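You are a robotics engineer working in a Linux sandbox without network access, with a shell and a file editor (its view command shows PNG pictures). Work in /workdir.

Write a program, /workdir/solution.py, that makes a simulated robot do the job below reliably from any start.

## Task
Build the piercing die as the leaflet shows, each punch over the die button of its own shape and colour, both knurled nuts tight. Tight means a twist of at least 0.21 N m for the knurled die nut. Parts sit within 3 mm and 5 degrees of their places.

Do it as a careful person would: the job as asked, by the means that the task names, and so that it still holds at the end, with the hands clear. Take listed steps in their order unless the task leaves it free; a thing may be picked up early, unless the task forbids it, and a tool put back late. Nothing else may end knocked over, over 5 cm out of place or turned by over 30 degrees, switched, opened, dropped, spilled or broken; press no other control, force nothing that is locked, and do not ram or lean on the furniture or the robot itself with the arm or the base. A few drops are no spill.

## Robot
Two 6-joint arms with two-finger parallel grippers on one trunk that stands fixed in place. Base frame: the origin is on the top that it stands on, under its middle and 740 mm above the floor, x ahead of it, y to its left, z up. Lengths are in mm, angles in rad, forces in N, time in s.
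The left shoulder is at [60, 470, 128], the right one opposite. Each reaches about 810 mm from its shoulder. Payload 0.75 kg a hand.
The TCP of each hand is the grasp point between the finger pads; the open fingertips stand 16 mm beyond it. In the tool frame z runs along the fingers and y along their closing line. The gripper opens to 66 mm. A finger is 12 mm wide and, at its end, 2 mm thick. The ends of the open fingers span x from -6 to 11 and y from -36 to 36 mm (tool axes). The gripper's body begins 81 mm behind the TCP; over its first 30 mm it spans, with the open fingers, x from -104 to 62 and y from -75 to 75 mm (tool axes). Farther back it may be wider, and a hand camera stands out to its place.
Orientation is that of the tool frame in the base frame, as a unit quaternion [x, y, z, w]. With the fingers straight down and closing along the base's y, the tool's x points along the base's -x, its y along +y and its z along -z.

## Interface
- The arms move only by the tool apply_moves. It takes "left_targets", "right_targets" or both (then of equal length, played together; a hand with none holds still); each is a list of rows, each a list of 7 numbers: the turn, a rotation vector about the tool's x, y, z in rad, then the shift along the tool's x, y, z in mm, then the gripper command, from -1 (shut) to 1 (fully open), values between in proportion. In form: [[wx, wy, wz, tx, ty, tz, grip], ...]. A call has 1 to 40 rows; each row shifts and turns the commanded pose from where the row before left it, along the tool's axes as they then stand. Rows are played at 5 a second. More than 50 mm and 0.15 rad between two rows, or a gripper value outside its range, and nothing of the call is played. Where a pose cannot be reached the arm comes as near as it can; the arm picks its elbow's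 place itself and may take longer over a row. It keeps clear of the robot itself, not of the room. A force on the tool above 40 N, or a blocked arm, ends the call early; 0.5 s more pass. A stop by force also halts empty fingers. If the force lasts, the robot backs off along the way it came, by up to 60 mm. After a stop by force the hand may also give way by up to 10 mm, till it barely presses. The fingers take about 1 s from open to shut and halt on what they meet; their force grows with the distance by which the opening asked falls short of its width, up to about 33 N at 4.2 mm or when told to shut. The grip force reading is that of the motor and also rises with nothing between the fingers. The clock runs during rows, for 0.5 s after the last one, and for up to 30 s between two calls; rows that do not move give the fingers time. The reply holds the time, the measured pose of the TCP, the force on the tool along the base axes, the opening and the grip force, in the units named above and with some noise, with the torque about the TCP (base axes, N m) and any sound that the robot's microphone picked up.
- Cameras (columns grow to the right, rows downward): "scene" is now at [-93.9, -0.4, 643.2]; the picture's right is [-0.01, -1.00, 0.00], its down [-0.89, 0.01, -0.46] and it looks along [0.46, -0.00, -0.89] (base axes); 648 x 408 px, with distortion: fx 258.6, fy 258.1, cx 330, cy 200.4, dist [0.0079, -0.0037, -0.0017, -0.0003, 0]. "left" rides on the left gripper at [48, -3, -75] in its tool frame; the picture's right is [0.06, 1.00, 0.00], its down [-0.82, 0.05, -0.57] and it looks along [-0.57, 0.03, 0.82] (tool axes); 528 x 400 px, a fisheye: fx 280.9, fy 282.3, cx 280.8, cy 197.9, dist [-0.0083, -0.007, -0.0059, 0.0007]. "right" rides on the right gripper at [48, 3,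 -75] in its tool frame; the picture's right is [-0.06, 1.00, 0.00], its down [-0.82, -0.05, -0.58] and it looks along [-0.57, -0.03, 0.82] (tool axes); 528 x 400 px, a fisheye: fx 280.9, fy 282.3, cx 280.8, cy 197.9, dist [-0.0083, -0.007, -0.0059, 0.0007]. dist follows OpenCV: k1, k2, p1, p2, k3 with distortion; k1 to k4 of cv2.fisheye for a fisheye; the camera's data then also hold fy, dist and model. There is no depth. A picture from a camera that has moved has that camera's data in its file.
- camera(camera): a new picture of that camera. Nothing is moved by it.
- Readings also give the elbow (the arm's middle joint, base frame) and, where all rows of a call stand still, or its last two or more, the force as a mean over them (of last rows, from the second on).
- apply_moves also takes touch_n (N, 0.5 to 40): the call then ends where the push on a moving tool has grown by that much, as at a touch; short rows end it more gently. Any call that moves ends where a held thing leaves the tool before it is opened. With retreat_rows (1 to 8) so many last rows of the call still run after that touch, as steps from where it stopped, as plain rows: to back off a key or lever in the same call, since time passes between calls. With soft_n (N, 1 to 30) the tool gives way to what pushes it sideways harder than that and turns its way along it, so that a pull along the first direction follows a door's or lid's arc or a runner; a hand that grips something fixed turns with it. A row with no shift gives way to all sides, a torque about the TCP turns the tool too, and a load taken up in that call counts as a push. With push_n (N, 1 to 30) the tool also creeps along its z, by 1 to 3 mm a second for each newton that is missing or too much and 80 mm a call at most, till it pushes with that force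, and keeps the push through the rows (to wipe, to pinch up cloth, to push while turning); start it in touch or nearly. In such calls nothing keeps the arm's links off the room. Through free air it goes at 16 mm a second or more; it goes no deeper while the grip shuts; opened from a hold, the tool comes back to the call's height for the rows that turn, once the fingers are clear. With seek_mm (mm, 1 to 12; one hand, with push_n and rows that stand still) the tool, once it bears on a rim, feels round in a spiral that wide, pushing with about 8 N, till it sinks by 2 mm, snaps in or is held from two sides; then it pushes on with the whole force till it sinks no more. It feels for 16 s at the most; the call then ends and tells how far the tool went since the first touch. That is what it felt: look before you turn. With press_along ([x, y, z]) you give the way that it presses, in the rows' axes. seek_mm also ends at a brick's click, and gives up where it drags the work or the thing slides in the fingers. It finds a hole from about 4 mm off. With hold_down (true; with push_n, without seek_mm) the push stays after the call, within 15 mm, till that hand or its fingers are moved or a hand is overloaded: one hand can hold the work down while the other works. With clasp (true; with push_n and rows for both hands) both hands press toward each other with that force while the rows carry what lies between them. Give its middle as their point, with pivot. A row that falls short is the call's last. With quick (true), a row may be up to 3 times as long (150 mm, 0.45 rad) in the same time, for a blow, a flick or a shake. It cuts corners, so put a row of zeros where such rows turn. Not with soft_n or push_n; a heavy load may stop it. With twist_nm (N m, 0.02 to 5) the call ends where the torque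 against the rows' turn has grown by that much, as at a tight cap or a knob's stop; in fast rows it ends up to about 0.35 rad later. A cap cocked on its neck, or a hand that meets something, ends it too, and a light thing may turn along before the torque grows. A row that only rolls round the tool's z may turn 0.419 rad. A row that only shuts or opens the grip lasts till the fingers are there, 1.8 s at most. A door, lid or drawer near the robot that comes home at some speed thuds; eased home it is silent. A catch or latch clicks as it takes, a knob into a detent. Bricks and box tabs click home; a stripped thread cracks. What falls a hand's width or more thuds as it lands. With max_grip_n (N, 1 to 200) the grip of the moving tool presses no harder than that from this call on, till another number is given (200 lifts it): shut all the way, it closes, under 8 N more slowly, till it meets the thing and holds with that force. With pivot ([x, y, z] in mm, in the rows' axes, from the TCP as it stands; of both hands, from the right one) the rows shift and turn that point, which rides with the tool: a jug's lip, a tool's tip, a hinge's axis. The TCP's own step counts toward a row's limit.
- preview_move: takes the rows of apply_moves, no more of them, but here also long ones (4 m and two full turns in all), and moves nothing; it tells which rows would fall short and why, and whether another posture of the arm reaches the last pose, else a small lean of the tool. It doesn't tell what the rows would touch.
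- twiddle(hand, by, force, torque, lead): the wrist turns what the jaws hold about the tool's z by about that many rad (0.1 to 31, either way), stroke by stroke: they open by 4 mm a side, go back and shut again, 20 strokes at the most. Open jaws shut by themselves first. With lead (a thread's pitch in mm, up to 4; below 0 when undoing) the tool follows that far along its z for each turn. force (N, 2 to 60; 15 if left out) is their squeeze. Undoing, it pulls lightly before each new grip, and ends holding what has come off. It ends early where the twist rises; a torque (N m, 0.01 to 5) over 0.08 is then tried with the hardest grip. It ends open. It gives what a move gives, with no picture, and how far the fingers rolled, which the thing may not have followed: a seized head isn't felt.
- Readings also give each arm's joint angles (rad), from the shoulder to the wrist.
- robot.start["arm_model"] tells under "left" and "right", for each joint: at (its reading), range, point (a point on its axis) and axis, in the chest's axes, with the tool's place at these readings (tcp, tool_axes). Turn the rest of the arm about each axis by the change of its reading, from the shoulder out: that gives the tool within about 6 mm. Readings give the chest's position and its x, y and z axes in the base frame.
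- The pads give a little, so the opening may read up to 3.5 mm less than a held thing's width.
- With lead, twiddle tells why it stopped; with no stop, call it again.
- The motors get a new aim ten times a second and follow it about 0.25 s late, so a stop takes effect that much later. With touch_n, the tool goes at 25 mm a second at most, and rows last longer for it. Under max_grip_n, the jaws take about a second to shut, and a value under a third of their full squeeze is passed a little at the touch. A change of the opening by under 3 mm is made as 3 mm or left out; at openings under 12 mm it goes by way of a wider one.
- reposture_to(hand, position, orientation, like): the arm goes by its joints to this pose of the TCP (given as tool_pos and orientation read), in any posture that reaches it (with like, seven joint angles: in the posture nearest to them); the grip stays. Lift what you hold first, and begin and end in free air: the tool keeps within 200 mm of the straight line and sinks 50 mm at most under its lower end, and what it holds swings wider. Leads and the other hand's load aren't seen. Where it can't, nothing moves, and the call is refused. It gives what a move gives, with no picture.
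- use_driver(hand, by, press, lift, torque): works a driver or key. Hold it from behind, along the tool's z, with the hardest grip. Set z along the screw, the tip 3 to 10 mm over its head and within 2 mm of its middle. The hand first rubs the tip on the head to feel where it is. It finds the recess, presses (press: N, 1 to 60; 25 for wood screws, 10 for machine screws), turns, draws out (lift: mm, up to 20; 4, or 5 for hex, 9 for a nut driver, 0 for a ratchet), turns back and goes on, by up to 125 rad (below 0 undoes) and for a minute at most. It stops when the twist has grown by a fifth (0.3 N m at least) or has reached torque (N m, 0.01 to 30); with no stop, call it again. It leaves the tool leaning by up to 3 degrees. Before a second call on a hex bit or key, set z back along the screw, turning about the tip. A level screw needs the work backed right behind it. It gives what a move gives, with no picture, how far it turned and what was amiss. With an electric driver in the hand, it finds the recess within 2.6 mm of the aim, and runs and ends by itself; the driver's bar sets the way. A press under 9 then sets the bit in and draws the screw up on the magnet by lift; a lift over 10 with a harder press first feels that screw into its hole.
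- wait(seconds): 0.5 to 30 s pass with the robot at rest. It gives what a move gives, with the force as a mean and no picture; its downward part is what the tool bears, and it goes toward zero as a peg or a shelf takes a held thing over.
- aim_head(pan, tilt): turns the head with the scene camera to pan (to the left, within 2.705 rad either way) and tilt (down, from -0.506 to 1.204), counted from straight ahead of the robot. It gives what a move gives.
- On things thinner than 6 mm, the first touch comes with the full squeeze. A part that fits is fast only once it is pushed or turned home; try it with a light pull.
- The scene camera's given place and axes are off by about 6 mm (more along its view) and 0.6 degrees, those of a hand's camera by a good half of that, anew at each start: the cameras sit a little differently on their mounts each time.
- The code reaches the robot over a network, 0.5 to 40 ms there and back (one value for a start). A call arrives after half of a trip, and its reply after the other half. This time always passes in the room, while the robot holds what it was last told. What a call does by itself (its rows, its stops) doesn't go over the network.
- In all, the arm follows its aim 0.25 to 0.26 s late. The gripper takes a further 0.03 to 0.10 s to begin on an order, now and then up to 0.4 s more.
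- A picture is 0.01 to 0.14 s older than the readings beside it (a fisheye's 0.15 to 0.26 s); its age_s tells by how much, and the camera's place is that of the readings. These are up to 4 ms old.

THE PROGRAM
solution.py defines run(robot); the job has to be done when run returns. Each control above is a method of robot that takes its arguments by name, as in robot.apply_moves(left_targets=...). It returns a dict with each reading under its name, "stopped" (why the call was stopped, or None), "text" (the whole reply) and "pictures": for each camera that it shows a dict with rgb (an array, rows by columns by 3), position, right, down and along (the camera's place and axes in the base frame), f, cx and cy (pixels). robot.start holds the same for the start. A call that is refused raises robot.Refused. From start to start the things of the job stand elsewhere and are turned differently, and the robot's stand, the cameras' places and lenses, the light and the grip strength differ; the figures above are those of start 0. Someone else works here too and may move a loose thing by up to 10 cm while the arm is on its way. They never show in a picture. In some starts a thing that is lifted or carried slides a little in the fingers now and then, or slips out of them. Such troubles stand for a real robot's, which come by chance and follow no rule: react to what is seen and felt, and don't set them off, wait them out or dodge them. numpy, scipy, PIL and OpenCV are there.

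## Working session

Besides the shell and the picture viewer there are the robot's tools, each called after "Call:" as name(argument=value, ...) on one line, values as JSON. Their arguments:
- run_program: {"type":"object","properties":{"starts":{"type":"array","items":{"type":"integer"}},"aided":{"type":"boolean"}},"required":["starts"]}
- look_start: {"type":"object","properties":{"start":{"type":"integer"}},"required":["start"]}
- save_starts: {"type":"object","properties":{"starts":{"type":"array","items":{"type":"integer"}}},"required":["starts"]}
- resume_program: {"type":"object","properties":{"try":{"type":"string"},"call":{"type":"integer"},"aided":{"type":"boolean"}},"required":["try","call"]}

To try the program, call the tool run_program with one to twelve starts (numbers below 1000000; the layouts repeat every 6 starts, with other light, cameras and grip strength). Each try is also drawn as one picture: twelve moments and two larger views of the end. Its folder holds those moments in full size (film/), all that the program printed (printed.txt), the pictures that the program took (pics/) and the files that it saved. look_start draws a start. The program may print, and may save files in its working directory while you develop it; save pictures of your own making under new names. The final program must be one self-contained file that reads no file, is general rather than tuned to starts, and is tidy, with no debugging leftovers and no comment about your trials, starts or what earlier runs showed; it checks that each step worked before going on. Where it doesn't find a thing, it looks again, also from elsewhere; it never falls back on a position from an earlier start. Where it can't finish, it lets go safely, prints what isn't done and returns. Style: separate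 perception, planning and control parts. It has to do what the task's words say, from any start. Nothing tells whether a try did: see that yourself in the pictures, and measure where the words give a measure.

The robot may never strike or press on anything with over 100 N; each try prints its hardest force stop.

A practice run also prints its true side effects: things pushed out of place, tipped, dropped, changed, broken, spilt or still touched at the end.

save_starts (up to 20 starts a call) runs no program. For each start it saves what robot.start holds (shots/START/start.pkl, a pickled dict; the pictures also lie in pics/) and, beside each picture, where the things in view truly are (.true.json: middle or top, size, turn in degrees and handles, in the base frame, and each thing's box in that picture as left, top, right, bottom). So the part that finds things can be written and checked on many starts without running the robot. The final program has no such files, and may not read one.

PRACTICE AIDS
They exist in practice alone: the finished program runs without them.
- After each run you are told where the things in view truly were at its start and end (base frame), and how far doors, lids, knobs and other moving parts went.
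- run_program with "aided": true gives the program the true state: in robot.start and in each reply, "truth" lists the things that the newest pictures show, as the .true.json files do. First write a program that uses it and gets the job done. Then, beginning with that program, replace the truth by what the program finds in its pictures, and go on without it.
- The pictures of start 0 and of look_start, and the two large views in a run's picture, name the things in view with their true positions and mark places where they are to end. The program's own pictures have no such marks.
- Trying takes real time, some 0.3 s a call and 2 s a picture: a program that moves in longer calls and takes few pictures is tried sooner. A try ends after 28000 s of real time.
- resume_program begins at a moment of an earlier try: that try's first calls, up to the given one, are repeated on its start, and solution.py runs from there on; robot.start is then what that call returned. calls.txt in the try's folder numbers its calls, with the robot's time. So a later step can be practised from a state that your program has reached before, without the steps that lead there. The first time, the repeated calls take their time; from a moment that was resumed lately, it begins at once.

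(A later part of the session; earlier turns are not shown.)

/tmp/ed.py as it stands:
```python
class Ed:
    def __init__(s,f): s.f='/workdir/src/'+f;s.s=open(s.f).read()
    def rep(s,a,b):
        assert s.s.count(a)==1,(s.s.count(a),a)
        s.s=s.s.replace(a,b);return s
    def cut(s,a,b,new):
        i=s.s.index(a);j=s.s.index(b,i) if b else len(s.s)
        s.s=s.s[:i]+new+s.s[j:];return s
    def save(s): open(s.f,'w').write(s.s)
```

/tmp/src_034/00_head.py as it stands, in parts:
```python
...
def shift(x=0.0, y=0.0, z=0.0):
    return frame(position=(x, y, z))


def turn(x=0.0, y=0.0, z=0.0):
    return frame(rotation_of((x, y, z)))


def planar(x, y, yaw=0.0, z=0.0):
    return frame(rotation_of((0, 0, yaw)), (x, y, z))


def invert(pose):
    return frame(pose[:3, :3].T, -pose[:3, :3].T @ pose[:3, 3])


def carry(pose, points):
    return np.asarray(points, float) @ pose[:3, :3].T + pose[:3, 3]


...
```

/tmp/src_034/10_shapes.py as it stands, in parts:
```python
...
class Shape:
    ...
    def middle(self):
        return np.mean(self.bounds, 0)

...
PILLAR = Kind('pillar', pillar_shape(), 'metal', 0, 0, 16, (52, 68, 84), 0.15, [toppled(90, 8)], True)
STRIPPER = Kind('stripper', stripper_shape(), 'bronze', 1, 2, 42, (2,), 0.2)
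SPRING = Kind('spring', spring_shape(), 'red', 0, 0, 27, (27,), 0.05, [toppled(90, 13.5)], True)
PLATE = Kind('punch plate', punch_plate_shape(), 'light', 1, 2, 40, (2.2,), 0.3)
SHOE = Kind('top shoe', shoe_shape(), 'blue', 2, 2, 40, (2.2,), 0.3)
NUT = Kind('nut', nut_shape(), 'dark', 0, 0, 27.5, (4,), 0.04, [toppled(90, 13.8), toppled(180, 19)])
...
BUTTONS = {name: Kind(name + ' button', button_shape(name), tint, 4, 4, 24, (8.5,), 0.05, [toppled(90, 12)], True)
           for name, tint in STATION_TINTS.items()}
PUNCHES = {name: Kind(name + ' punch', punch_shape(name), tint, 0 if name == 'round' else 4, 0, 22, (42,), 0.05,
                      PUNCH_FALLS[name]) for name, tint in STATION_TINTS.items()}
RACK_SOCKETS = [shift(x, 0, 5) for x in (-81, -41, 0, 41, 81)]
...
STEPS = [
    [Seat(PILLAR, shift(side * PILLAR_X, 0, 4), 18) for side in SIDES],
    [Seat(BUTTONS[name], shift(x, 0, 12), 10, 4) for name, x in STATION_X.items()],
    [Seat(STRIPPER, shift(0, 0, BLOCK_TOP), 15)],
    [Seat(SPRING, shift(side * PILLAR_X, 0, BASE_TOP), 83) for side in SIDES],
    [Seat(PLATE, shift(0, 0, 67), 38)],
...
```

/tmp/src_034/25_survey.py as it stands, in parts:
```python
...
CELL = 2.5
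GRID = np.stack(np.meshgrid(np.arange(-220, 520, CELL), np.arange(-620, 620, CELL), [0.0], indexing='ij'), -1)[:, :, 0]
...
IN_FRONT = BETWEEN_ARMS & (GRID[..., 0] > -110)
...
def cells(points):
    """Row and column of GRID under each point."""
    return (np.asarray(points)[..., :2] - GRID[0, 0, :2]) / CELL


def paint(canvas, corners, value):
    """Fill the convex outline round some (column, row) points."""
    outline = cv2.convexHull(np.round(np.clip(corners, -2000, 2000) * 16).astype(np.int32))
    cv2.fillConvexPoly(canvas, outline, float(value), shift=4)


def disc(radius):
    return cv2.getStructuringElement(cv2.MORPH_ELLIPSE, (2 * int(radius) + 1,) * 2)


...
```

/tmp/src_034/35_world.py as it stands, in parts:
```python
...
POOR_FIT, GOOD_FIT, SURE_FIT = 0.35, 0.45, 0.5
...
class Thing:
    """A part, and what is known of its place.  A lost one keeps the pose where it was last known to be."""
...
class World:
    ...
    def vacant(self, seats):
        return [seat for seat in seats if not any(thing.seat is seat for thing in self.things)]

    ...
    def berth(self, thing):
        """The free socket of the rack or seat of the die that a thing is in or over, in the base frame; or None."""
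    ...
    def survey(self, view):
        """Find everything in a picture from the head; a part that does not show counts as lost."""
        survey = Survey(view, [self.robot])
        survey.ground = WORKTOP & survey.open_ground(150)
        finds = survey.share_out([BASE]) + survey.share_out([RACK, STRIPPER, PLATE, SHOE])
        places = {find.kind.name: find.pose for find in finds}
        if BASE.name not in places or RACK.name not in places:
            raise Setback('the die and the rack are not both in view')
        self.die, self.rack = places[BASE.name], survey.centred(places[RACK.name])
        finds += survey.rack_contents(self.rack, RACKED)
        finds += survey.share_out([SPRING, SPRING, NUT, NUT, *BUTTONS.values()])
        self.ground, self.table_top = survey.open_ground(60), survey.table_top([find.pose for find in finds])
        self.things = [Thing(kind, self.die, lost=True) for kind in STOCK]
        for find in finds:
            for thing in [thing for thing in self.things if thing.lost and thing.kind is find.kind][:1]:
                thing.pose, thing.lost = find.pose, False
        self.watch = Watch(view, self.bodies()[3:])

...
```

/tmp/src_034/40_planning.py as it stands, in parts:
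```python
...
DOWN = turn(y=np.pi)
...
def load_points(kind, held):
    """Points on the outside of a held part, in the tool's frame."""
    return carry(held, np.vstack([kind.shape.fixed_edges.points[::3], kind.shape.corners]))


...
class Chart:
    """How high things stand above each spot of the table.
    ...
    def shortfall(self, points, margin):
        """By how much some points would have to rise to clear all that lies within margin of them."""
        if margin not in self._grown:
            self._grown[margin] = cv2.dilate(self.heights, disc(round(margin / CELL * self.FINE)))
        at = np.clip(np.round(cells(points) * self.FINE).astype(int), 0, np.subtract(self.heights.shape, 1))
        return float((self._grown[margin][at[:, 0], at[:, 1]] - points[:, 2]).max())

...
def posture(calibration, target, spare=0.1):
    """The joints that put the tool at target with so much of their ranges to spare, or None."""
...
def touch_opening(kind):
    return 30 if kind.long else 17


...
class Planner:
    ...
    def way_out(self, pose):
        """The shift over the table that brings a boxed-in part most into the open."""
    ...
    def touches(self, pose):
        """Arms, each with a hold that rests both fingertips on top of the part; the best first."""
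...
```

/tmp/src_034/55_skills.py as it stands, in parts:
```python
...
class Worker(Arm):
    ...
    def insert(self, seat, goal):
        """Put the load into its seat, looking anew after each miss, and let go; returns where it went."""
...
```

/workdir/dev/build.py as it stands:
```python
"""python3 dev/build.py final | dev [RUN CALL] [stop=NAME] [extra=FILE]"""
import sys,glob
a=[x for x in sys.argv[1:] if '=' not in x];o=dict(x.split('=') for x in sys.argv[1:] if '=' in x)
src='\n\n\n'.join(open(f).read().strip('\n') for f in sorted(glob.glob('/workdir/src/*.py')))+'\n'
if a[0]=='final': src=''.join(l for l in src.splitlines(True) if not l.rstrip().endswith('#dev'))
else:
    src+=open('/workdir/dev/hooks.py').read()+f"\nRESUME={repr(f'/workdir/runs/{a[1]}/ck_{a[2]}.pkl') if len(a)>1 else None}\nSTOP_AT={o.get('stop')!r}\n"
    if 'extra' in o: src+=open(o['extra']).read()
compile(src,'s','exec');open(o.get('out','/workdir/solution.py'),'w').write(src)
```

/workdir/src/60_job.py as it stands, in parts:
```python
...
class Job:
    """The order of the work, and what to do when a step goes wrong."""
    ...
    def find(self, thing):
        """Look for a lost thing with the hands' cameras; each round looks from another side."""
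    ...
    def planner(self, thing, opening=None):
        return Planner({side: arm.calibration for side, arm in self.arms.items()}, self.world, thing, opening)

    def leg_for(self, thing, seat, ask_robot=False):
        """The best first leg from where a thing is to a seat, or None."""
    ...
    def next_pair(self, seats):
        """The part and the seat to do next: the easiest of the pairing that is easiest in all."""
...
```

```bash
cd /workdir; cat > dev/t_synth.py <<'E'
"""planner on random layouts: python3 dev/t_synth.py first last [v]"""
import sys;sys.path.insert(0,'/workdir/dev')
from lib import *
from multiprocessing import Pool
class R:
    class Refused(Exception):pass
Z={'button':(-150,30,125,365),'stripper':(-195,-75,185,295),'spring':(-205,-15,-95,215),'plate':(-75,5,-305,-230),'shoe':(55,130,-325,-165),'nut':(-205,-85,-315,-95)}
def make(seed):
    g=np.random.default_rng(seed);r=R();r.start=pickle.load(open(f'/workdir/shots/{seed%6}/start.pkl','rb'));job=Job(r);W=job.world
    flip=g.random()<.4;dx=g.choice([140,140,160] if flip else [140,160,160,180]);dy=g.choice([-50,0,50] if flip else [-100,-50,-50,0,0,50,50])
    F=planar(dx,dy,np.pi*flip);W.die=F@turn(z=-np.pi/2);W.rack=F@planar(70,275,-np.pi/2)
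    W.things=[Thing(k,W.rack@s) for k,s in zip([PILLAR,PILLAR,PUNCHES['cross'],PUNCHES['round'],PUNCHES['diamond']],RACK_SOCKETS)]
    for k in [PLATE,SHOE,STRIPPER,SPRING,SPRING,NUT,NUT,*BUTTONS.values()]:
        a,b,c,d=Z[k.name.split()[-1]];ch=Chart(W)
        for t in range(3000):
            p=F@planar(g.uniform(a,b),g.uniform(c,d),-np.pi/2+g.uniform(-.6,.6));pts=load_points(k,p)*(1,1,0)
            if ch.shortfall(pts,18 if t<2000 else 6)<=0: break
        W.things.append(Thing(k,p))
    L=carry(invert(F@planar(g.uniform(300,325),g.uniform(0,110),g.uniform(-.17,.17))),GRID)
    W.ground=IN_FRONT&~((L[...,0]>-97)&(np.abs(L[...,1])<215))
    among=np.zeros(GRID.shape[:2],np.uint8);paint(among,cells([np.zeros(3),*(t.middle for t in W.things)])[:,::-1],1);W.table_top=(cv2.dilate(among,disc(70/CELL))>0)&W.ground
    for a in job.arms.values():a.calibration.centre=W.die;a.joints=posture(a.calibration,planar(300,380*a.sign,0,260)@DOWN)
    return job,f'#{seed} die {dx},{dy}{" flip" if flip else ""}:'
def one(seed):
    cv2.setNumThreads(1);job,out=make(seed);W=job.world;t0=time.time()
    for seats in STEPS:
        while W.vacant(seats):
            thing,seat=job.next_pair(W.vacant(seats));at=thing.middle[:2].round();cs=[]
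            for _ in range(4):
                leg=job.leg_for(thing,seat)
                if not leg:
                    p=job.planner(thing,touch_opening(thing.kind));T=[] if W.berth(thing) else p.touches(thing.pose)
                    cs.append('DRAG' if T else 'NOPLAN')
                    if not T: break
                    thing.pose=shift(*p.way_out(thing.pose))@thing.pose;continue
                cs.append(round(leg.cost));thing.pose=leg.goal
                if leg.final:break
            if len(cs)>1 or cs[0]=='NOPLAN' or cs[0]>9: out+=f' | {thing.kind.name} {at} {cs}'
            thing.seat=seat;thing.pose=W.die@seat.place
    return out
if __name__=='__main__':
    with Pool(2) as p:
        for r in p.imap(one,range(int(sys.argv[1]),int(sys.argv[2]))): print(r,flush=True)
E
OMP_NUM_THREADS=1 timeout 3000 python3 dev/t_synth.py 0 50 > /tmp/synth.txt 2>&1; cat /tmp/synth.txt | cut -c1-260
```

```text
Still running in the background as job /tmp/bash_jobs.1000/02f405f6fa13 (pid 8672).
```

```bash
cat /tmp/synth.txt | cut -c1-260
```

```text
#0 die 160,-50:
#1 die 180,50:
#2 die 140,-50 flip: | pillar [  70. -366.] [20] | pillar [  70. -406.] ['NOPLAN'] | cross button [ 168. -379.] [21, 0] | cross punch [  70. -325.] [12] | nut [303. 153.] [7, 0]
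#3 die 140,-50 flip: | pillar [  70. -366.] [20] | pillar [  70. -406.] ['NOPLAN'] | cross punch [  70. -325.] [12] | nut [260. 183.] [7, 0]
#4 die 180,0:
#5 die 140,50: | cross button [ 30. 329.] [22, 0] | nut [   2. -205.] [7, 0]
#6 die 160,-50: | spring [-34.  80.] [14] | nut [ -20. -346.] [16]
#7 die 160,50: | nut [  20. -153.] [7, 0]
#8 die 140,50 flip:
#9 die 180,-50:
#10 die 160,-50:
#11 die 160,0 flip: | pillar [  90. -356.] [16]
#12 die 160,50 flip: | stripper [ 290. -147.] [40, 2]
#13 die 180,50: | nut [  62. -143.] [8, 0]
#14 die 160,-50: | nut [  62. -320.] [13]
#15 die 160,50: | nut [  30. -188.] [7, 0]
#16 die 180,0: | cross button [127. 329.] [14]
#17 die 140,-50:
#18 die 140,50 flip:
#19 die 160,50: | diamond button [ 21. 328.] [12] | nut [-25. -85.] [15, 0]
#20 die 140,0 flip: | pillar [  70. -356.] [17]
#21 die 160,0: | cross button [147. 339.] [12]
#22 die 140,-50 flip: | pillar [  70. -366.] [20] | pillar [  70. -406.] ['NOPLAN'] | cross punch [  70. -325.] [12] | nut [284. 118.] [7, 0]
#23 die 160,0: | round button [103. 318.] [12]
#24 die 160,0 flip: | pillar [  90. -356.] [16]
#25 die 160,-50 flip: | pillar [  90. -366.] [18] | pillar [  90. -406.] ['NOPLAN'] | cross punch [  90. -325.] [11] | nut [317. 224.] [7, 0]
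#26 die 160,-50: | nut [ -44. -350.] [13, 0]
#27 die 140,-50:
#28 die 140,50: | round button [137. 191.] [8, 0] | nut [-42. -75.] [27, 0]
#29 die 140,0 flip: | pillar [  70. -356.] [17]
#30 die 160,0 flip: | pillar [  90. -356.] [16]
#31 die 160,-100: | punch plate [ 164. -344.] [10]
#32 die 160,0 flip: | pillar [  90. -356.] [16]
#33 die 160,0:
#34 die 140,50 flip:
#35 die 160,0 flip: | pillar [  90. -356.] [16]
#36 die 140,0 flip: | pillar [  70. -356.] [17]
#37 die 160,0:
#38 die 160,-50:
#39 die 140,0: | round button [ 33. 320.] [15]
#40 die 140,0:
#41 die 180,50: | nut [ 70. -46.] [14, 0]
#42 die 160,0:
#43 die 160,-100: | punch plate [ 164. -345.] [10]
#44 die 160,-50 flip: | pillar [  90. -366.] [18] | pillar [  90. -406.] ['NOPLAN'] | cross punch [  90. -325.] [11] | nut [273. 202.] [7, 0]
#45 die 160,0:
#46 die 140,-100: | punch plate [  75. -339.] [25]
#47 die 160,50: | cross button [160. 368.] [22, 0] | nut [  28. -251.] [7, 0]
```

```bash
cd /workdir; python3 - <<'E'
import sys;sys.path.insert(0,'/workdir/dev')
from ed import Ed
Ed('35_world.py').rep("places = {find.kind.name: find.pose for find in finds}","places = {find.kind.name: find.pose for find in finds if find.quality > GOOD_FIT}").save()
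E
pgrep -f t_synth; python3 dev/build.py dev; rm -rf /tmp/src_039; cp -r src /tmp/src_039
```

```text
8675
8676
8677
8678
```

Call:
run_program(starts=[36,37,38,39,40,41,42,43,44,45,46,47])

```text
start 36: the program ran to its end; ended at 2333 s after 1959 calls; force stops 0; side effects: none; picture: runs/039_start36/film.png
truly, at the start (base frame, mm): die pillar middle [70.0, -305.0, 56.0], turned 90.0 degrees; die pillar middle [70.0, -267.0, 56.0], turned 90.0 degrees; round die button middle [134.0, -205.0, 10.0], turned 123.0 degrees; diamond die button middle [208.0, -89.0, 10.0], turned 66.0 degrees; cross die button middle [173.0, -305.0, 10.0], turned 85.0 degrees; bronze stripper middle [289.0, -172.0, 5.0], turned 91.0 degrees; pillar spring middle [338.0, 41.0, 23.0], turned 91.0 degrees; pillar spring middle [279.0, 132.0, 23.0], turned 81.0 degrees; punch plate middle [198.0, 310.0, 23.0], turned 90.0 degrees; round piercing punch middle [70.0, -185.0, 30.0], turned 90.0 degrees; diamond piercing punch middle [70.0, -143.0, 30.0], turned 90.0 degrees; cross piercing punch middle [70.0, -227.0, 30.0], turned 90.0 degrees; top shoe middle [55.0, 223.0, 17.0], turned 61.0 degrees; knurled die nut middle [268.0, 208.0, 10.0], turned -95.0 degrees; knurled die nut middle [286.0, 266.0, 10.0], turned -121.0 degrees
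truly, at the end (base frame, mm): die pillar middle [140.0, -35.0, 55.0], turned 75.0 degrees; die pillar middle [141.0, 136.0, 55.0], turned -43.0 degrees; bronze stripper middle [140.0, 50.0, 40.0], turned 90.0 degrees; pillar spring middle [140.0, -35.0, 45.0], turned 75.0 degrees; pillar spring middle [141.0, 135.0, 45.0], turned 62.0 degrees; punch plate middle [140.0, 51.0, 90.0], turned 90.0 degrees; top shoe middle [140.0, 51.0, 105.0], turned -90.0 degrees; knurled die nut middle [140.0, -7.0, 110.0], turned -90.0 degrees; knurled die nut middle [141.0, 109.0, 110.0], turned -154.0 degrees
Setback: the cross button has slipped out of the fingers.
Setback: the top shoe is not where it was.
The die is built and both nuts are tight.
END 1959 4751s

start 37: the program ran to its end; ended at 2308 s after 1928 calls; force stops 1, the hardest at 40 N; side effects: none; picture: runs/039_start37/film.png
truly, at the start (base frame, mm): die pillar middle [70.0, -305.0, 56.0], turned 90.0 degrees; die pillar middle [70.0, -267.0, 56.0], turned 90.0 degrees; round die button middle [179.0, -224.0, 10.0], turned 52.0 degrees; diamond die button middle [145.0, -102.0, 10.0], turned 89.0 degrees; cross die button middle [160.0, -306.0, 10.0], turned 62.0 degrees; bronze stripper middle [275.0, -155.0, 5.0], turned 86.0 degrees; pillar spring middle [163.0, -159.0, 23.0], turned 69.0 degrees; pillar spring middle [249.0, 83.0, 23.0], turned 55.0 degrees; punch plate middle [167.0, 314.0, 23.0], turned 89.0 degrees; round piercing punch middle [70.0, -185.0, 30.0], turned 90.0 degrees; diamond piercing punch middle [70.0, -143.0, 30.0], turned 90.0 degrees; cross piercing punch middle [70.0, -227.0, 30.0], turned 90.0 degrees; top shoe middle [70.0, 223.0, 17.0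], turned 67.0 degrees; knurled die nut middle [262.0, 244.0, 10.0], turned -105.0 degrees; knurled die nut middle [332.0, 199.0, 10.0], turned -89.0 degrees
truly, at the end (base frame, mm): die pillar middle [141.0, 135.0, 55.0], turned -57.0 degrees; die pillar middle [140.0, -35.0, 55.0], turned 90.0 degrees; bronze stripper middle [140.0, 50.0, 40.0], turned 90.0 degrees; pillar spring middle [140.0, -35.0, 45.0], turned 83.0 degrees; pillar spring middle [140.0, 135.0, 45.0], turned 38.0 degrees; punch plate middle [140.0, 51.0, 90.0], turned 89.0 degrees; top shoe middle [140.0, 51.0, 105.0], turned -91.0 degrees; knurled die nut middle [140.0, -7.0, 110.0], turned -142.0 degrees; knurled die nut middle [141.0, 109.0, 110.0], turned 134.0 degrees
Setback: the punch plate has slid too far in the fingers.
Setback: the top shoe is not where it was.
The die is built and both nuts are tight.
END 1928 4651s

start 38: the program ran to its end; ended at 2303 s after 1903 calls; force stops 1, the hardest at 40 N; side effects: none; picture: runs/039_start38/film.png
truly, at the start (base frame, mm): die pillar middle [230.0, 355.0, 56.0], turned -90.0 degrees; die pillar middle [230.0, 317.0, 56.0], turned -90.0 degrees; round die button middle [163.0, 139.0, 10.0], turned -96.0 degrees; diamond die button middle [177.0, 193.0, 10.0], turned -79.0 degrees; cross die button middle [18.0, 322.0, 10.0], turned -57.0 degrees; bronze stripper middle [75.0, 268.0, 5.0], turned -95.0 degrees; pillar spring middle [69.0, 114.0, 23.0], turned -97.0 degrees; pillar spring middle [18.0, 115.0, 23.0], turned -87.0 degrees; punch plate middle [126.0, -244.0, 23.0], turned -78.0 degrees; round piercing punch middle [230.0, 235.0, 30.0], turned -90.0 degrees; diamond piercing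 punch middle [230.0, 193.0, 30.0], turned -90.0 degrees; cross piercing punch middle [230.0, 277.0, 30.0], turned -90.0 degrees; top shoe middle [277.0, -192.0, 17.0], turned -112.0 degrees; knurled die nut middle [-20.0, -106.0, 10.0], turned 52.0 degrees; knurled die nut middle [48.0, -305.0, 10.0], turned 84.0 degrees; screw carton middle [545.0, 460.0, 30.0], turned -85.0 degrees
truly, at the end (base frame, mm): die pillar middle [160.0, 85.0, 55.0], turned 104.0 degrees; die pillar middle [160.0, -85.0, 55.0], turned 92.0 degrees; bronze stripper middle [160.0, 0.0, 40.0], turned -90.0 degrees; pillar spring middle [160.0, 85.0, 45.0], turned 173.0 degrees; pillar spring middle [160.0, -85.0, 45.0], turned -72.0 degrees; punch plate middle [160.0, 0.0, 90.0], turned -90.0 degrees; top shoe middle [160.0, 0.0, 105.0], turned -90.0 degrees; knurled die nut middle [160.0, -58.0, 110.0], turned -152.0 degrees; knurled die nut middle [160.0, 58.0, 110.0], turned -99.0 degrees; screw carton middle [545.0, 460.0, 30.0], turned -85.0 degrees; leaflet middle [485.0, 66.0, 133.0], turned -96.0 degrees
The die is built and both nuts are tight.
END 1903 4450s

start 39: the program ran to its end; ended at 2296 s after 1937 calls; force stops 0; side effects: none; picture: runs/039_start39/film.png
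truly, at the start (base frame, mm): die pillar middle [230.0, 355.0, 56.0], turned -90.0 degrees; die pillar middle [230.0, 317.0, 56.0], turned -90.0 degrees; round die button middle [58.0, 159.0, 10.0], turned -92.0 degrees; diamond die button middle [170.0, 209.0, 10.0], turned -110.0 degrees; cross die button middle [183.0, 268.0, 10.0], turned -85.0 degrees; bronze stripper middle [-21.0, 260.0, 5.0], turned -89.0 degrees; pillar spring middle [104.0, 166.0, 23.0], turned -75.0 degrees; pillar spring middle [71.0, 78.0, 23.0], turned -91.0 degrees; punch plate middle [147.0, -282.0, 23.0], turned -89.0 degrees; round piercing punch middle [230.0, 235.0, 30.0], turned -90.0 degrees; diamond piercing punch middle [230.0, 193.0, 30.0], turned -90.0 degrees; cross piercing punch middle [230.0, 277.0, 30.0], turned -90.0 degrees; top shoe middle [277.0, -211.0, 17.0], turned -76.0 degrees; knurled die nut middle [45.0, -101.0, 10.0], turned 76.0 degrees; knurled die nut middle [62.0, -266.0, 10.0], turned 110.0 degrees; screw carton middle [545.0, 460.0, 30.0], turned -85.0 degrees
truly, at the end (base frame, mm): die pillar middle [161.0, 85.0, 55.0], turned 105.0 degrees; die pillar middle [160.0, -85.0, 55.0], turned -120.0 degrees; bronze stripper middle [160.0, 0.0, 40.0], turned -90.0 degrees; pillar spring middle [161.0, 85.0, 45.0], turned -75.0 degrees; pillar spring middle [160.0, -85.0, 45.0], turned -91.0 degrees; punch plate middle [160.0, 0.0, 90.0], turned -91.0 degrees; top shoe middle [160.0, 0.0, 105.0], turned -91.0 degrees; knurled die nut middle [161.0, 58.0, 110.0], turned -80.0 degrees; knurled die nut middle [160.0, -58.0, 110.0], turned 93.0 degrees; screw carton middle [545.0, 460.0, 30.0], turned -85.0 degrees; leaflet middle [474.0, 19.0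, 133.0], turned -86.0 degrees
The die is built and both nuts are tight.
END 1937 4798s

start 40: the program ran to its end; ended at 2340 s after 1908 calls; force stops 0; side effects: none; picture: runs/039_start40/film.png
truly, at the start (base frame, mm): die pillar middle [230.0, 405.0, 56.0], turned -90.0 degrees; die pillar middle [230.0, 367.0, 56.0], turned -90.0 degrees; round die button middle [176.0, 248.0, 10.0], turned -72.0 degrees; diamond die button middle [164.0, 198.0, 10.0], turned -67.0 degrees; cross die button middle [145.0, 313.0, 10.0], turned -93.0 degrees; bronze stripper middle [29.0, 299.0, 5.0], turned -118.0 degrees; pillar spring middle [51.0, 151.0, 23.0], turned -59.0 degrees; pillar spring middle [-8.0, 120.0, 23.0], turned -60.0 degrees; punch plate middle [113.0, -222.0, 23.0], turned -80.0 degrees; round piercing punch middle [230.0, 285.0, 30.0], turned -90.0 degrees; diamond piercing punch middle [230.0, 243.0, 30.0], turned -90.0 degrees; cross piercing punch middle [230.0, 327.0, 30.0], turned -90.0 degrees; top shoe middle [229.0, -262.0, 17.0], turned -80.0 degrees; knurled die nut middle [-7.0, -90.0, 10.0], turned 103.0 degrees; knurled die nut middle [-26.0, -172.0, 10.0], turned 68.0 degrees; screw carton middle [545.0, 510.0, 30.0], turned -85.0 degrees
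truly, at the end (base frame, mm): die pillar middle [160.0, 135.0, 55.0], turned -166.0 degrees; die pillar middle [159.0, -35.0, 55.0], turned 105.0 degrees; bronze stripper middle [160.0, 50.0, 40.0], turned -90.0 degrees; pillar spring middle [160.0, -35.0, 45.0], turned -44.0 degrees; pillar spring middle [160.0, 135.0, 45.0], turned 105.0 degrees; punch plate middle [160.0, 49.0, 90.0], turned -91.0 degrees; top shoe middle [160.0, 49.0, 105.0], turned 89.0 degrees; knurled die nut middle [160.0, 107.0, 110.0], turned 63.0 degrees; knurled die nut middle [159.0, -9.0, 110.0], turned 2.0 degrees; leaflet middle [461.0, 158.0, 133.0], turned -100.0 degrees; screw carton middle [545.0, 510.0, 30.0], turned -85.0 degrees
Setback: the stripper has slid too far in the fingers.
The die is built and both nuts are tight.
END 1908 4491s

start 41: the program ran to its end; ended at 2485 s after 2113 calls; force stops 1, the hardest at 40 N; side effects: none; picture: runs/039_start41/film.png
truly, at the start (base frame, mm): die pillar middle [230.0, 305.0, 56.0], turned -90.0 degrees; die pillar middle [230.0, 267.0, 56.0], turned -90.0 degrees; round die button middle [130.0, 223.0, 10.0], turned -88.0 degrees; diamond die button middle [165.0, 110.0, 10.0], turned -118.0 degrees; cross die button middle [172.0, 165.0, 10.0], turned -122.0 degrees; bronze stripper middle [34.0, 195.0, 5.0], turned -76.0 degrees; pillar spring middle [77.0, 63.0, 23.0], turned -88.0 degrees; pillar spring middle [44.0, -78.0, 23.0], turned -71.0 degrees; punch plate middle [147.0, -305.0, 23.0], turned -75.0 degrees; round piercing punch middle [230.0, 185.0, 30.0], turned -90.0 degrees; diamond piercing punch middle [230.0, 143.0, 30.0], turned -90.0 degrees; cross piercing punch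 middle [230.0, 227.0, 30.0], turned -90.0 degrees; top shoe middle [270.0, -260.0, 17.0], turned -104.0 degrees; knurled die nut middle [24.0, -179.0, 10.0], turned 85.0 degrees; knurled die nut middle [29.0, -316.0, 10.0], turned 109.0 degrees; leaflet middle [472.0, -13.0, 133.0], turned -85.0 degrees
truly, at the end (base frame, mm): die pillar middle [161.0, 34.0, 55.0], turned -75.0 degrees; die pillar middle [159.0, -135.0, 55.0], turned 90.0 degrees; bronze stripper middle [160.0, -50.0, 40.0], turned -90.0 degrees; pillar spring middle [161.0, 35.0, 45.0], turned -169.0 degrees; pillar spring middle [159.0, -136.0, 45.0], turned 33.0 degrees; punch plate middle [160.0, -51.0, 90.0], turned -91.0 degrees; top shoe middle [160.0, -51.0, 105.0], turned -91.0 degrees; knurled die nut middle [161.0, 7.0, 110.0], turned -36.0 degrees; knurled die nut middle [159.0, -109.0, 110.0], turned -109.0 degrees; screw carton middle [545.0, 410.0, 30.0], turned -85.0 degrees; leaflet middle [472.0, -13.0, 133.0], turned -85.0 degrees
The die is built and both nuts are tight.
END 2113 5239s

start 42: the program ran to its end; ended at 2273 s after 1867 calls; force stops 0; side effects: none; picture: runs/039_start42/film.png
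truly, at the start (base frame, mm): die pillar middle [70.0, -305.0, 56.0], turned 90.0 degrees; die pillar middle [70.0, -267.0, 56.0], turned 90.0 degrees; round die button middle [134.0, -205.0, 10.0], turned 123.0 degrees; diamond die button middle [208.0, -89.0, 10.0], turned 66.0 degrees; cross die button middle [173.0, -305.0, 10.0], turned 85.0 degrees; bronze stripper middle [289.0, -172.0, 5.0], turned 91.0 degrees; pillar spring middle [338.0, 41.0, 23.0], turned 91.0 degrees; pillar spring middle [279.0, 132.0, 23.0], turned 81.0 degrees; punch plate middle [198.0, 310.0, 23.0], turned 90.0 degrees; round piercing punch middle [70.0, -185.0, 30.0], turned 90.0 degrees; diamond piercing punch middle [70.0, -143.0, 30.0], turned 90.0 degrees; cross piercing punch middle [70.0, -227.0, 30.0], turned 90.0 degrees; top shoe middle [55.0, 223.0, 17.0], turned 61.0 degrees; knurled die nut middle [268.0, 208.0, 10.0], turned -95.0 degrees; knurled die nut middle [286.0, 266.0, 10.0], turned -121.0 degrees
truly, at the end (base frame, mm): die pillar middle [141.0, -35.0, 55.0], turned 60.0 degrees; die pillar middle [140.0, 135.0, 55.0], turned -60.0 degrees; bronze stripper middle [140.0, 50.0, 40.0], turned 90.0 degrees; pillar spring middle [140.0, -35.0, 45.0], turned 60.0 degrees; pillar spring middle [140.0, 135.0, 45.0], turned 63.0 degrees; punch plate middle [141.0, 50.0, 90.0], turned 90.0 degrees; top shoe middle [141.0, 50.0, 105.0], turned 90.0 degrees; knurled die nut middle [141.0, -8.0, 110.0], turned -122.0 degrees; knurled die nut middle [140.0, 108.0, 110.0], turned -153.0 degrees
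Setback: the punch plate has slipped out of the fingers.
The die is built and both nuts are tight.
END 1867 5091s

start 43: the program ran to its end; ended at 2235 s after 1864 calls; force stops 0; side effects: none; picture: runs/039_start43/film.png
truly, at the start (base frame, mm): die pillar middle [70.0, -305.0, 56.0], turned 90.0 degrees; die pillar middle [70.0, -267.0, 56.0], turned 90.0 degrees; round die button middle [179.0, -224.0, 10.0], turned 52.0 degrees; diamond die button middle [145.0, -102.0, 10.0], turned 89.0 degrees; cross die button middle [160.0, -306.0, 10.0], turned 62.0 degrees; bronze stripper middle [275.0, -155.0, 5.0], turned 86.0 degrees; pillar spring middle [163.0, -159.0, 23.0], turned 69.0 degrees; pillar spring middle [248.0, 83.0, 23.0], turned 55.0 degrees; punch plate middle [167.0, 314.0, 23.0], turned 89.0 degrees; round piercing punch middle [70.0, -185.0, 30.0], turned 90.0 degrees; diamond piercing punch middle [70.0, -143.0, 30.0], turned 90.0 degrees; cross piercing punch middle [70.0, -227.0, 30.0], turned 90.0 degrees; top shoe middle [70.0, 223.0, 17.0], turned 67.0 degrees; knurled die nut middle [262.0, 244.0, 10.0], turned -105.0 degrees; knurled die nut middle [332.0, 200.0, 10.0], turned -89.0 degrees
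truly, at the end (base frame, mm): die pillar middle [140.0, -34.0, 55.0], turned 91.0 degrees; die pillar middle [141.0, 136.0, 55.0], turned -58.0 degrees; bronze stripper middle [140.0, 50.0, 40.0], turned 90.0 degrees; pillar spring middle [140.0, -35.0, 45.0], turned 83.0 degrees; pillar spring middle [141.0, 135.0, 45.0], turned 39.0 degrees; punch plate middle [140.0, 51.0, 90.0], turned 90.0 degrees; top shoe middle [141.0, 51.0, 105.0], turned 89.0 degrees; knurled die nut middle [140.0, -7.0, 110.0], turned -133.0 degrees; knurled die nut middle [141.0, 109.0, 110.0], turned -128.0 degrees
The die is built and both nuts are tight.
END 1864 4716s

start 44: the program ran to its end; ended at 2478 s after 2034 calls; force stops 0; side effects: none; picture: runs/039_start44/film.png
truly, at the start (base frame, mm): die pillar middle [230.0, 355.0, 56.0], turned -90.0 degrees; die pillar middle [230.0, 317.0, 56.0], turned -90.0 degrees; round die button middle [163.0, 139.0, 10.0], turned -96.0 degrees; diamond die button middle [177.0, 193.0, 10.0], turned -79.0 degrees; cross die button middle [18.0, 322.0, 10.0], turned -57.0 degrees; bronze stripper middle [75.0, 268.0, 5.0], turned -95.0 degrees; pillar spring middle [69.0, 114.0, 23.0], turned -97.0 degrees; pillar spring middle [18.0, 115.0, 23.0], turned -87.0 degrees; punch plate middle [126.0, -244.0, 23.0], turned -78.0 degrees; round piercing punch middle [230.0, 235.0, 30.0], turned -90.0 degrees; diamond piercing punch middle [230.0, 193.0, 30.0], turned -90.0 degrees; cross piercing punch middle [230.0, 277.0, 30.0], turned -90.0 degrees; top shoe middle [277.0, -192.0, 17.0], turned -112.0 degrees; knurled die nut middle [-20.0, -106.0, 10.0], turned 52.0 degrees; knurled die nut middle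 [48.0, -305.0, 10.0], turned 84.0 degrees; leaflet middle [485.0, 66.0, 133.0], turned -96.0 degrees
truly, at the end (base frame, mm): die pillar middle [160.0, -85.0, 55.0], turned -131.0 degrees; die pillar middle [160.0, 85.0, 55.0], turned -90.0 degrees; bronze stripper middle [160.0, 0.0, 40.0], turned -90.0 degrees; pillar spring middle [160.0, 85.0, 45.0], turned -142.0 degrees; pillar spring middle [160.0, -85.0, 45.0], turned 146.0 degrees; punch plate middle [160.0, 0.0, 90.0], turned -90.0 degrees; top shoe middle [160.0, 0.0, 105.0], turned -90.0 degrees; knurled die nut middle [160.0, 58.0, 110.0], turned 25.0 degrees; knurled die nut middle [160.0, -58.0, 110.0], turned 89.0 degrees; screw carton middle [545.0, 460.0, 30.0], turned -85.0 degrees; leaflet middle [485.0, 66.0, 133.0], turned -96.0 degrees
Setback: the spring has slipped out of the fingers.
The die is built and both nuts are tight.
END 2034 4892s

start 45: the program ran to its end; ended at 2147 s after 1839 calls; force stops 0; side effects: none; picture: runs/039_start45/film.png
truly, at the start (base frame, mm): die pillar middle [230.0, 355.0, 56.0], turned -90.0 degrees; die pillar middle [230.0, 317.0, 56.0], turned -90.0 degrees; round die button middle [58.0, 159.0, 10.0], turned -92.0 degrees; diamond die button middle [170.0, 209.0, 10.0], turned -110.0 degrees; cross die button middle [183.0, 268.0, 10.0], turned -85.0 degrees; bronze stripper middle [-21.0, 260.0, 5.0], turned -89.0 degrees; pillar spring middle [104.0, 166.0, 23.0], turned -75.0 degrees; pillar spring middle [71.0, 78.0, 23.0], turned -91.0 degrees; punch plate middle [147.0, -282.0, 23.0], turned -89.0 degrees; round piercing punch middle [230.0, 235.0, 30.0], turned -90.0 degrees; diamond piercing punch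 middle [230.0, 193.0, 30.0], turned -90.0 degrees; cross piercing punch middle [230.0, 277.0, 30.0], turned -90.0 degrees; top shoe middle [277.0, -211.0, 17.0], turned -76.0 degrees; knurled die nut middle [45.0, -101.0, 10.0], turned 76.0 degrees; knurled die nut middle [62.0, -266.0, 10.0], turned 110.0 degrees; screw carton middle [545.0, 460.0, 30.0], turned -85.0 degrees
truly, at the end (base frame, mm): die pillar middle [161.0, 85.0, 55.0], turned -76.0 degrees; die pillar middle [160.0, -85.0, 55.0], turned 73.0 degrees; bronze stripper middle [160.0, 0.0, 40.0], turned -90.0 degrees; pillar spring middle [161.0, 85.0, 45.0], turned -71.0 degrees; pillar spring middle [160.0, -85.0, 45.0], turned -90.0 degrees; punch plate middle [160.0, 0.0, 90.0], turned -91.0 degrees; top shoe middle [160.0, 0.0, 105.0], turned -91.0 degrees; knurled die nut middle [161.0, 58.0, 110.0], turned -157.0 degrees; knurled die nut middle [159.0, -58.0, 110.0], turned 90.0 degrees; screw carton middle [545.0, 460.0, 30.0], turned -85.0 degrees; leaflet middle [474.0, 19.0, 133.0], turned -86.0 degrees
The die is built and both nuts are tight.
END 1839 4488s

start 46: the program ran to its end; ended at 2245 s after 1895 calls; force stops 2, the hardest at 40 N; side effects: none; picture: runs/039_start46/film.png
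truly, at the start (base frame, mm): die pillar middle [230.0, 405.0, 56.0], turned -90.0 degrees; die pillar middle [230.0, 367.0, 56.0], turned -90.0 degrees; round die button middle [176.0, 248.0, 10.0], turned -72.0 degrees; diamond die button middle [164.0, 198.0, 10.0], turned -67.0 degrees; cross die button middle [145.0, 313.0, 10.0], turned -93.0 degrees; bronze stripper middle [29.0, 299.0, 5.0], turned -118.0 degrees; pillar spring middle [51.0, 151.0, 23.0], turned -59.0 degrees; pillar spring middle [-8.0, 120.0, 23.0], turned -60.0 degrees; punch plate middle [113.0, -222.0, 23.0], turned -80.0 degrees; round piercing punch middle [230.0, 285.0, 30.0], turned -90.0 degrees; diamond piercing punch middle [230.0, 243.0, 30.0], turned -90.0 degrees; cross piercing punch middle [230.0, 327.0, 30.0], turned -90.0 degrees; top shoe middle [229.0, -262.0, 17.0], turned -80.0 degrees; knurled die nut middle [-7.0, -90.0, 10.0], turned 103.0 degrees; knurled die nut middle [-26.0, -172.0, 10.0], turned 68.0 degrees; screw carton middle [545.0, 510.0, 30.0], turned -85.0 degrees
truly, at the end (base frame, mm): die pillar middle [160.0, 135.0, 55.0], turned -166.0 degrees; die pillar middle [160.0, -35.0, 55.0], turned 119.0 degrees; bronze stripper middle [160.0, 50.0, 40.0], turned -90.0 degrees; pillar spring middle [159.0, -35.0, 45.0], turned -44.0 degrees; pillar spring middle [160.0, 136.0, 45.0], turned 105.0 degrees; punch plate middle [160.0, 51.0, 90.0], turned -90.0 degrees; top shoe middle [160.0, 51.0, 105.0], turned 90.0 degrees; knurled die nut middle [160.0, 109.0, 110.0], turned 76.0 degrees; knurled die nut middle [160.0, -7.0, 110.0], turned 22.0 degrees; leaflet middle [461.0, 158.0, 133.0], turned -100.0 degrees; screw carton middle [545.0,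 510.0, 30.0], turned -85.0 degrees
The die is built and both nuts are tight.
END 1895 4384s

start 47: the program ran to its end; ended at 2303 s after 1939 calls; force stops 1, the hardest at 40 N; side effects: none; picture: runs/039_start47/film.png
truly, at the start (base frame, mm): die pillar middle [230.0, 305.0, 56.0], turned -90.0 degrees; die pillar middle [230.0, 267.0, 56.0], turned -90.0 degrees; round die button middle [130.0, 223.0, 10.0], turned -88.0 degrees; diamond die button middle [165.0, 110.0, 10.0], turned -118.0 degrees; cross die button middle [172.0, 165.0, 10.0], turned -122.0 degrees; bronze stripper middle [34.0, 195.0, 5.0], turned -76.0 degrees; pillar spring middle [77.0, 63.0, 23.0], turned -88.0 degrees; pillar spring middle [44.0, -78.0, 23.0], turned -71.0 degrees; punch plate middle [147.0, -305.0, 23.0], turned -75.0 degrees; round piercing punch middle [230.0, 185.0, 30.0], turned -90.0 degrees; diamond piercing punch middle [230.0, 143.0, 30.0], turned -90.0 degrees; cross piercing punch middle [230.0, 227.0, 30.0], turned -90.0 degrees; top shoe middle [270.0, -260.0, 17.0], turned -104.0 degrees; knurled die nut middle [24.0, -179.0, 10.0], turned 85.0 degrees; knurled die nut middle [29.0, -316.0, 10.0], turned 109.0 degrees; leaflet middle [472.0, -13.0, 133.0], turned -85.0 degrees
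truly, at the end (base frame, mm): die pillar middle [159.0, -135.0, 55.0], turned -120.0 degrees; die pillar middle [160.0, 35.0, 55.0], turned -89.0 degrees; bronze stripper middle [160.0, -50.0, 40.0], turned -90.0 degrees; pillar spring middle [161.0, 35.0, 45.0], turned -164.0 degrees; pillar spring middle [159.0, -135.0, 45.0], turned -70.0 degrees; punch plate middle [160.0, -51.0, 90.0], turned -91.0 degrees; top shoe middle [159.0, -51.0, 105.0], turned -91.0 degrees; knurled die nut middle [160.0, 7.0, 110.0], turned -69.0 degrees; knurled die nut middle [159.0, -109.0, 110.0], turned 10.0 degrees; screw carton middle [545.0, 410.0, 30.0], turned -85.0 degrees; leaflet middle [472.0, -13.0, 133.0], turned -85.0 degrees
The die is built and both nuts are tight.
END 1939 4471s
```

```bash
cd /workdir; diff -rq src /tmp/src_039; python3 dev/build.py final; wc solution.py; grep -n -i -E "trace|show\(|checkpoint|#dev|pickle|open\(|truth|start [0-9]|trial" solution.py | head -30; sed -n 1,60p solution.py
```

```text
  2690  15308 130230 solution.py
45:    sine, cosine = np.linalg.norm(skew), (np.trace(rotation) - 1) / 2
"""Assemble the piercing die with two soft arms, guided by their cameras.

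Lengths are in mm and angles in rad.  A pose is a 4 x 4 matrix, a twist is a
shift followed by a rotation vector.  The die's frame has x along the base
(round station at -x, cross station at +x), the stripper pins at -y and its
origin on the table.

Sections: geometry, part models, perception, arm model, planning, control, job.
"""
from collections import Counter, namedtuple
from contextlib import suppress
from functools import cached_property, lru_cache
from itertools import islice, permutations, product

import cv2
import numpy as np
from scipy.ndimage import gaussian_filter1d
from scipy.spatial import ConvexHull

DEG = np.pi / 180
UP = np.array([0.0, 0.0, 1.0])


class Setback(Exception):
    """A step did not work out; it may be tried again."""


# ================================================================= geometry

def frame(rotation=None, position=(0, 0, 0)):
    pose = np.eye(4)
    if rotation is not None:
        pose[:3, :3] = rotation
    pose[:3, 3] = position
    return pose


def rotation_of(vector):
    return cv2.Rodrigues(np.array(vector, float))[0]


def vector_of(rotation):
    skew = np.array([rotation[2, 1] - rotation[1, 2], rotation[0, 2] - rotation[2, 0],
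                     rotation[1, 0] - rotation[0, 1]]) / 2
    sine, cosine = np.linalg.norm(skew), (np.trace(rotation) - 1) / 2
    if sine > 1e-4:
        return skew / sine * np.arctan2(sine, cosine)
    return skew if cosine > 0 else cv2.Rodrigues(np.array(rotation))[0].ravel()


def nearest_rotation(matrix):
    left, _, right = np.linalg.svd(matrix)
    return left @ right


def quaternion_rotation(quaternion):
    axis, sine = np.array(quaternion[:3], float), np.linalg.norm(quaternion[:3])
    return rotation_of(axis * 2 * np.arctan2(sine, quaternion[3]) / max(sine, 1e-12))
```

```bash
cd /workdir; cat dev/build.py; cat dev/nuts.py; cat dev/lg.py; ls
```

```text
"""python3 dev/build.py final | dev [RUN CALL] [stop=NAME] [extra=FILE]"""
import sys,glob
a=[x for x in sys.argv[1:] if '=' not in x];o=dict(x.split('=') for x in sys.argv[1:] if '=' in x)
src='\n\n\n'.join(open(f).read().strip('\n') for f in sorted(glob.glob('/workdir/src/*.py')))+'\n'
if a[0]=='final': src=''.join(l for l in src.splitlines(True) if not l.rstrip().endswith('#dev'))
else:
    src+=open('/workdir/dev/hooks.py').read()+f"\nRESUME={repr(f'/workdir/runs/{a[1]}/ck_{a[2]}.pkl') if len(a)>1 else None}\nSTOP_AT={o.get('stop')!r}\n"
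    if 'extra' in o: src+=open(o['extra']).read()
compile(src,'s','exec');open(o.get('out','/workdir/solution.py'),'w').write(src)
"""per tightening and stroke: roll range, peak twists, tips at end"""
import sys,re
for run in sys.argv[1:]:
    print('==',run);st=[];line=''
    for l in open(f'/workdir/runs/{run}/log.txt'):
        m=re.match(r'(\d+) wind \[(.*?)\] roll (\S+) lag (\S+) twist (\S+) F \[(.*?)\] (\S+)',l)
        if m: st.append((float(m[3]),float(m[5]),float(m[7]),m[2].split()))
        elif ' stroke ' in l:
            if line: print(line)
            line=l.split()[0]+': '
        elif 'WALKED' in l: line+='W'
        elif 'SETBACK' in l and line: line+=' SETBACK'
        elif ' eased ' in l: line+=' e'
        elif ' turned ' in l and st:
            line+=f'[{abs(st[-1][0]-st[0][0]):.1f} {max(s[1] for s in st):.2f} y{float(st[-1][3][1]):.0f} z{float(st[-1][3][2]):.0f}]'.replace('0.','.');st=[]
    print(line)
"""python3 dev/lg.py RUN [from] [to] [all] : compact log"""
import sys,re
run=sys.argv[1];a=int(sys.argv[2]) if len(sys.argv)>2 else 0;b=int(sys.argv[3]) if len(sys.argv)>3 else 10**9;full=len(sys.argv)>4
n=0
for l in open(f'/workdir/runs/{run}/log.txt'):
    m=re.match(r'(\d+) ',l)
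    if m:n=int(m[1])
    elif not l.startswith('<run') and 'Error' not in l: continue
    if not a<=n<=b: continue
    if not full and re.search(r' fit#\d+ (die|free|held) .*?(0\.[5-9]\d*|1\.0) \d+ \[',l): continue
    if not full and re.search(r'^\d+ (  trim|  load stayed|glide|confirms|examine)|fit#\d+ (?!seated|die|held).* 0\.[6-9]\d* \d+ \[',l): continue
    l=re.sub(r'-0\. ','0 ',l);l=re.sub(r'(\d)\.(?=[ \]])',r'\1',l);l=re.sub(r'\s+',' ',l).replace('[ ','[').replace(' ]',']').replace("'stops so far: 0', ",'').replace('-0]','0]')
    print(l[:260])
dev
pics
runs
shots
solution.py
src
src_018
start0
```

```bash
cd /workdir; python3 - <<'E'
import ast,re
src=open('solution.py').read();t=ast.parse(src)
names=[n.id for n in ast.walk(t) if isinstance(n,ast.Name) and isinstance(n.ctx,ast.Load)]+[n.attr for n in ast.walk(t) if isinstance(n,ast.Attribute) and isinstance(n.ctx,ast.Load)]
S=set(names)
for n in ast.walk(t):
    if isinstance(n,(ast.FunctionDef,ast.ClassDef)) and n.name not in S and not n.name.startswith('__'): print('unused def',n.name,n.lineno)
    if isinstance(n,(ast.Import,ast.ImportFrom)):
        for a in n.names:
            if (a.asname or a.name) not in S: print('unused import',a.name)
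for n in t.body:
    if isinstance(n,ast.Assign):
        for x in ast.walk(n):
            if isinstance(x,ast.Name) and isinstance(x.ctx,ast.Store) and x.id not in S: print('unused const',x.id)
for n in ast.walk(t):
    if isinstance(n,ast.Attribute) and isinstance(n.ctx,ast.Store) and n.attr not in S: print('unused attr',n.attr,n.lineno)
for f in ast.walk(t):
    if isinstance(f,ast.FunctionDef):
        st={x.id for x in ast.walk(f) if isinstance(x,ast.Name) and isinstance(x.ctx,ast.Store)}|{a.arg for a in f.args.args}
        ld={x.id for x in ast.walk(f) if isinstance(x,ast.Name) and isinstance(x.ctx,ast.Load)}
        for v in st-ld-{'_','self'}: print('unused local',f.name,v,f.lineno)
import builtins
defined={n.name for n in ast.walk(t) if isinstance(n,(ast.FunctionDef,ast.ClassDef))}|{n.id for n in ast.walk(t) if isinstance(n,ast.Name) and isinstance(n.ctx,ast.Store)}|{a.arg for a in ast.walk(t) if isinstance(a,ast.arg)}|{(a.asname or a.name) for n in ast.walk(t) if isinstance(n,(ast.Import,ast.ImportFrom)) for a in n.names}|set(dir(builtins))|{n.name for n in ast.walk(t) if isinstance(n,ast.ExceptHandler)}
print('undefined',{n.id for n in ast.walk(t) if isinstance(n,ast.Name)}-defined)
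print(max(len(l) for l in src.splitlines()))
E
grep -n "print(" solution.py; grep -n "#" solution.py | head -80
```

```text
unused local hold_of kind 1587
undefined set()
136
2487:                print(f'Setback: {setback}.')
2666:                print(f'Setback: {setback}.')
2679:        print('Not done: ' + ', '.join(undone) + '.' if undone else 'The die is built and both nuts are tight.')
2688:        print(f'Giving up: {setback}.')
28:# ================================================================= geometry
135:# ============================================================== part models
419:# turns: how many equal positions a kind has about its upright axis, 0 for any.
420:# closings: in how many directions the jaws can close on it, 0 for any.
421:# width: how wide it is where the fingers take it.  tips: how high above its foot they may end, the best first.
422:# falls: how it may come to lie.  reversible: whether either end may be its top.
456:# place: where a part ends, in the die's frame.  entry: how far above that it first engages.
457:# release: how far above that it is let go, to be pressed or screwed home.  doubt: how well the place is known.
471:# Twists are read from the wrist's motor, so they include its own friction.
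473:# The nuts are done up in turn, so that the shoe stays level: the one most of its way, the other until it
474:# bears and back a little, then both hard.  run: how far a nut is turned at most.  ease: how far back again.
481:# =============================================================== perception
717:# A tint is a stretch in (log red/green, log blue/green), both counted from the table's colour.
773:    # Sheen bleaches the table: grow it into whatever differs only gradually from it.
949:# ================================================================ arm model
1164:# ==================================================== what is known of the table
1378:        # A pillar mirrors what is round it, so it never fits as well as the other parts.
1424:# ================================================================= planning
1571:# A leg carries a part to goal; hold is the tool's pose in the part's frame.
1765:# ================================================================== control
1768:STIFFNESS = np.array([150, 250, 300, 100, 100, 15])  # N m per rad
2065:NUT_GRIP = 11.5  # The fingertips' height above a nut's seat; lower down they would brush the pillar.
2067:# Where a part is landed, try by try, from where its seat is seen to be.
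2069:# Where each arm first looks at the die from: sideways offset, distance, yaw and lean of the hand.
2083:    # ------------------------------------------------------------ getting about
2118:    # ------------------------------------------------------------------ looking
2172:    # ------------------------------------------------------- taking and leaving
2265:    # ------------------------------------------------------------------ fitting
2447:# ====================================================================== job
```

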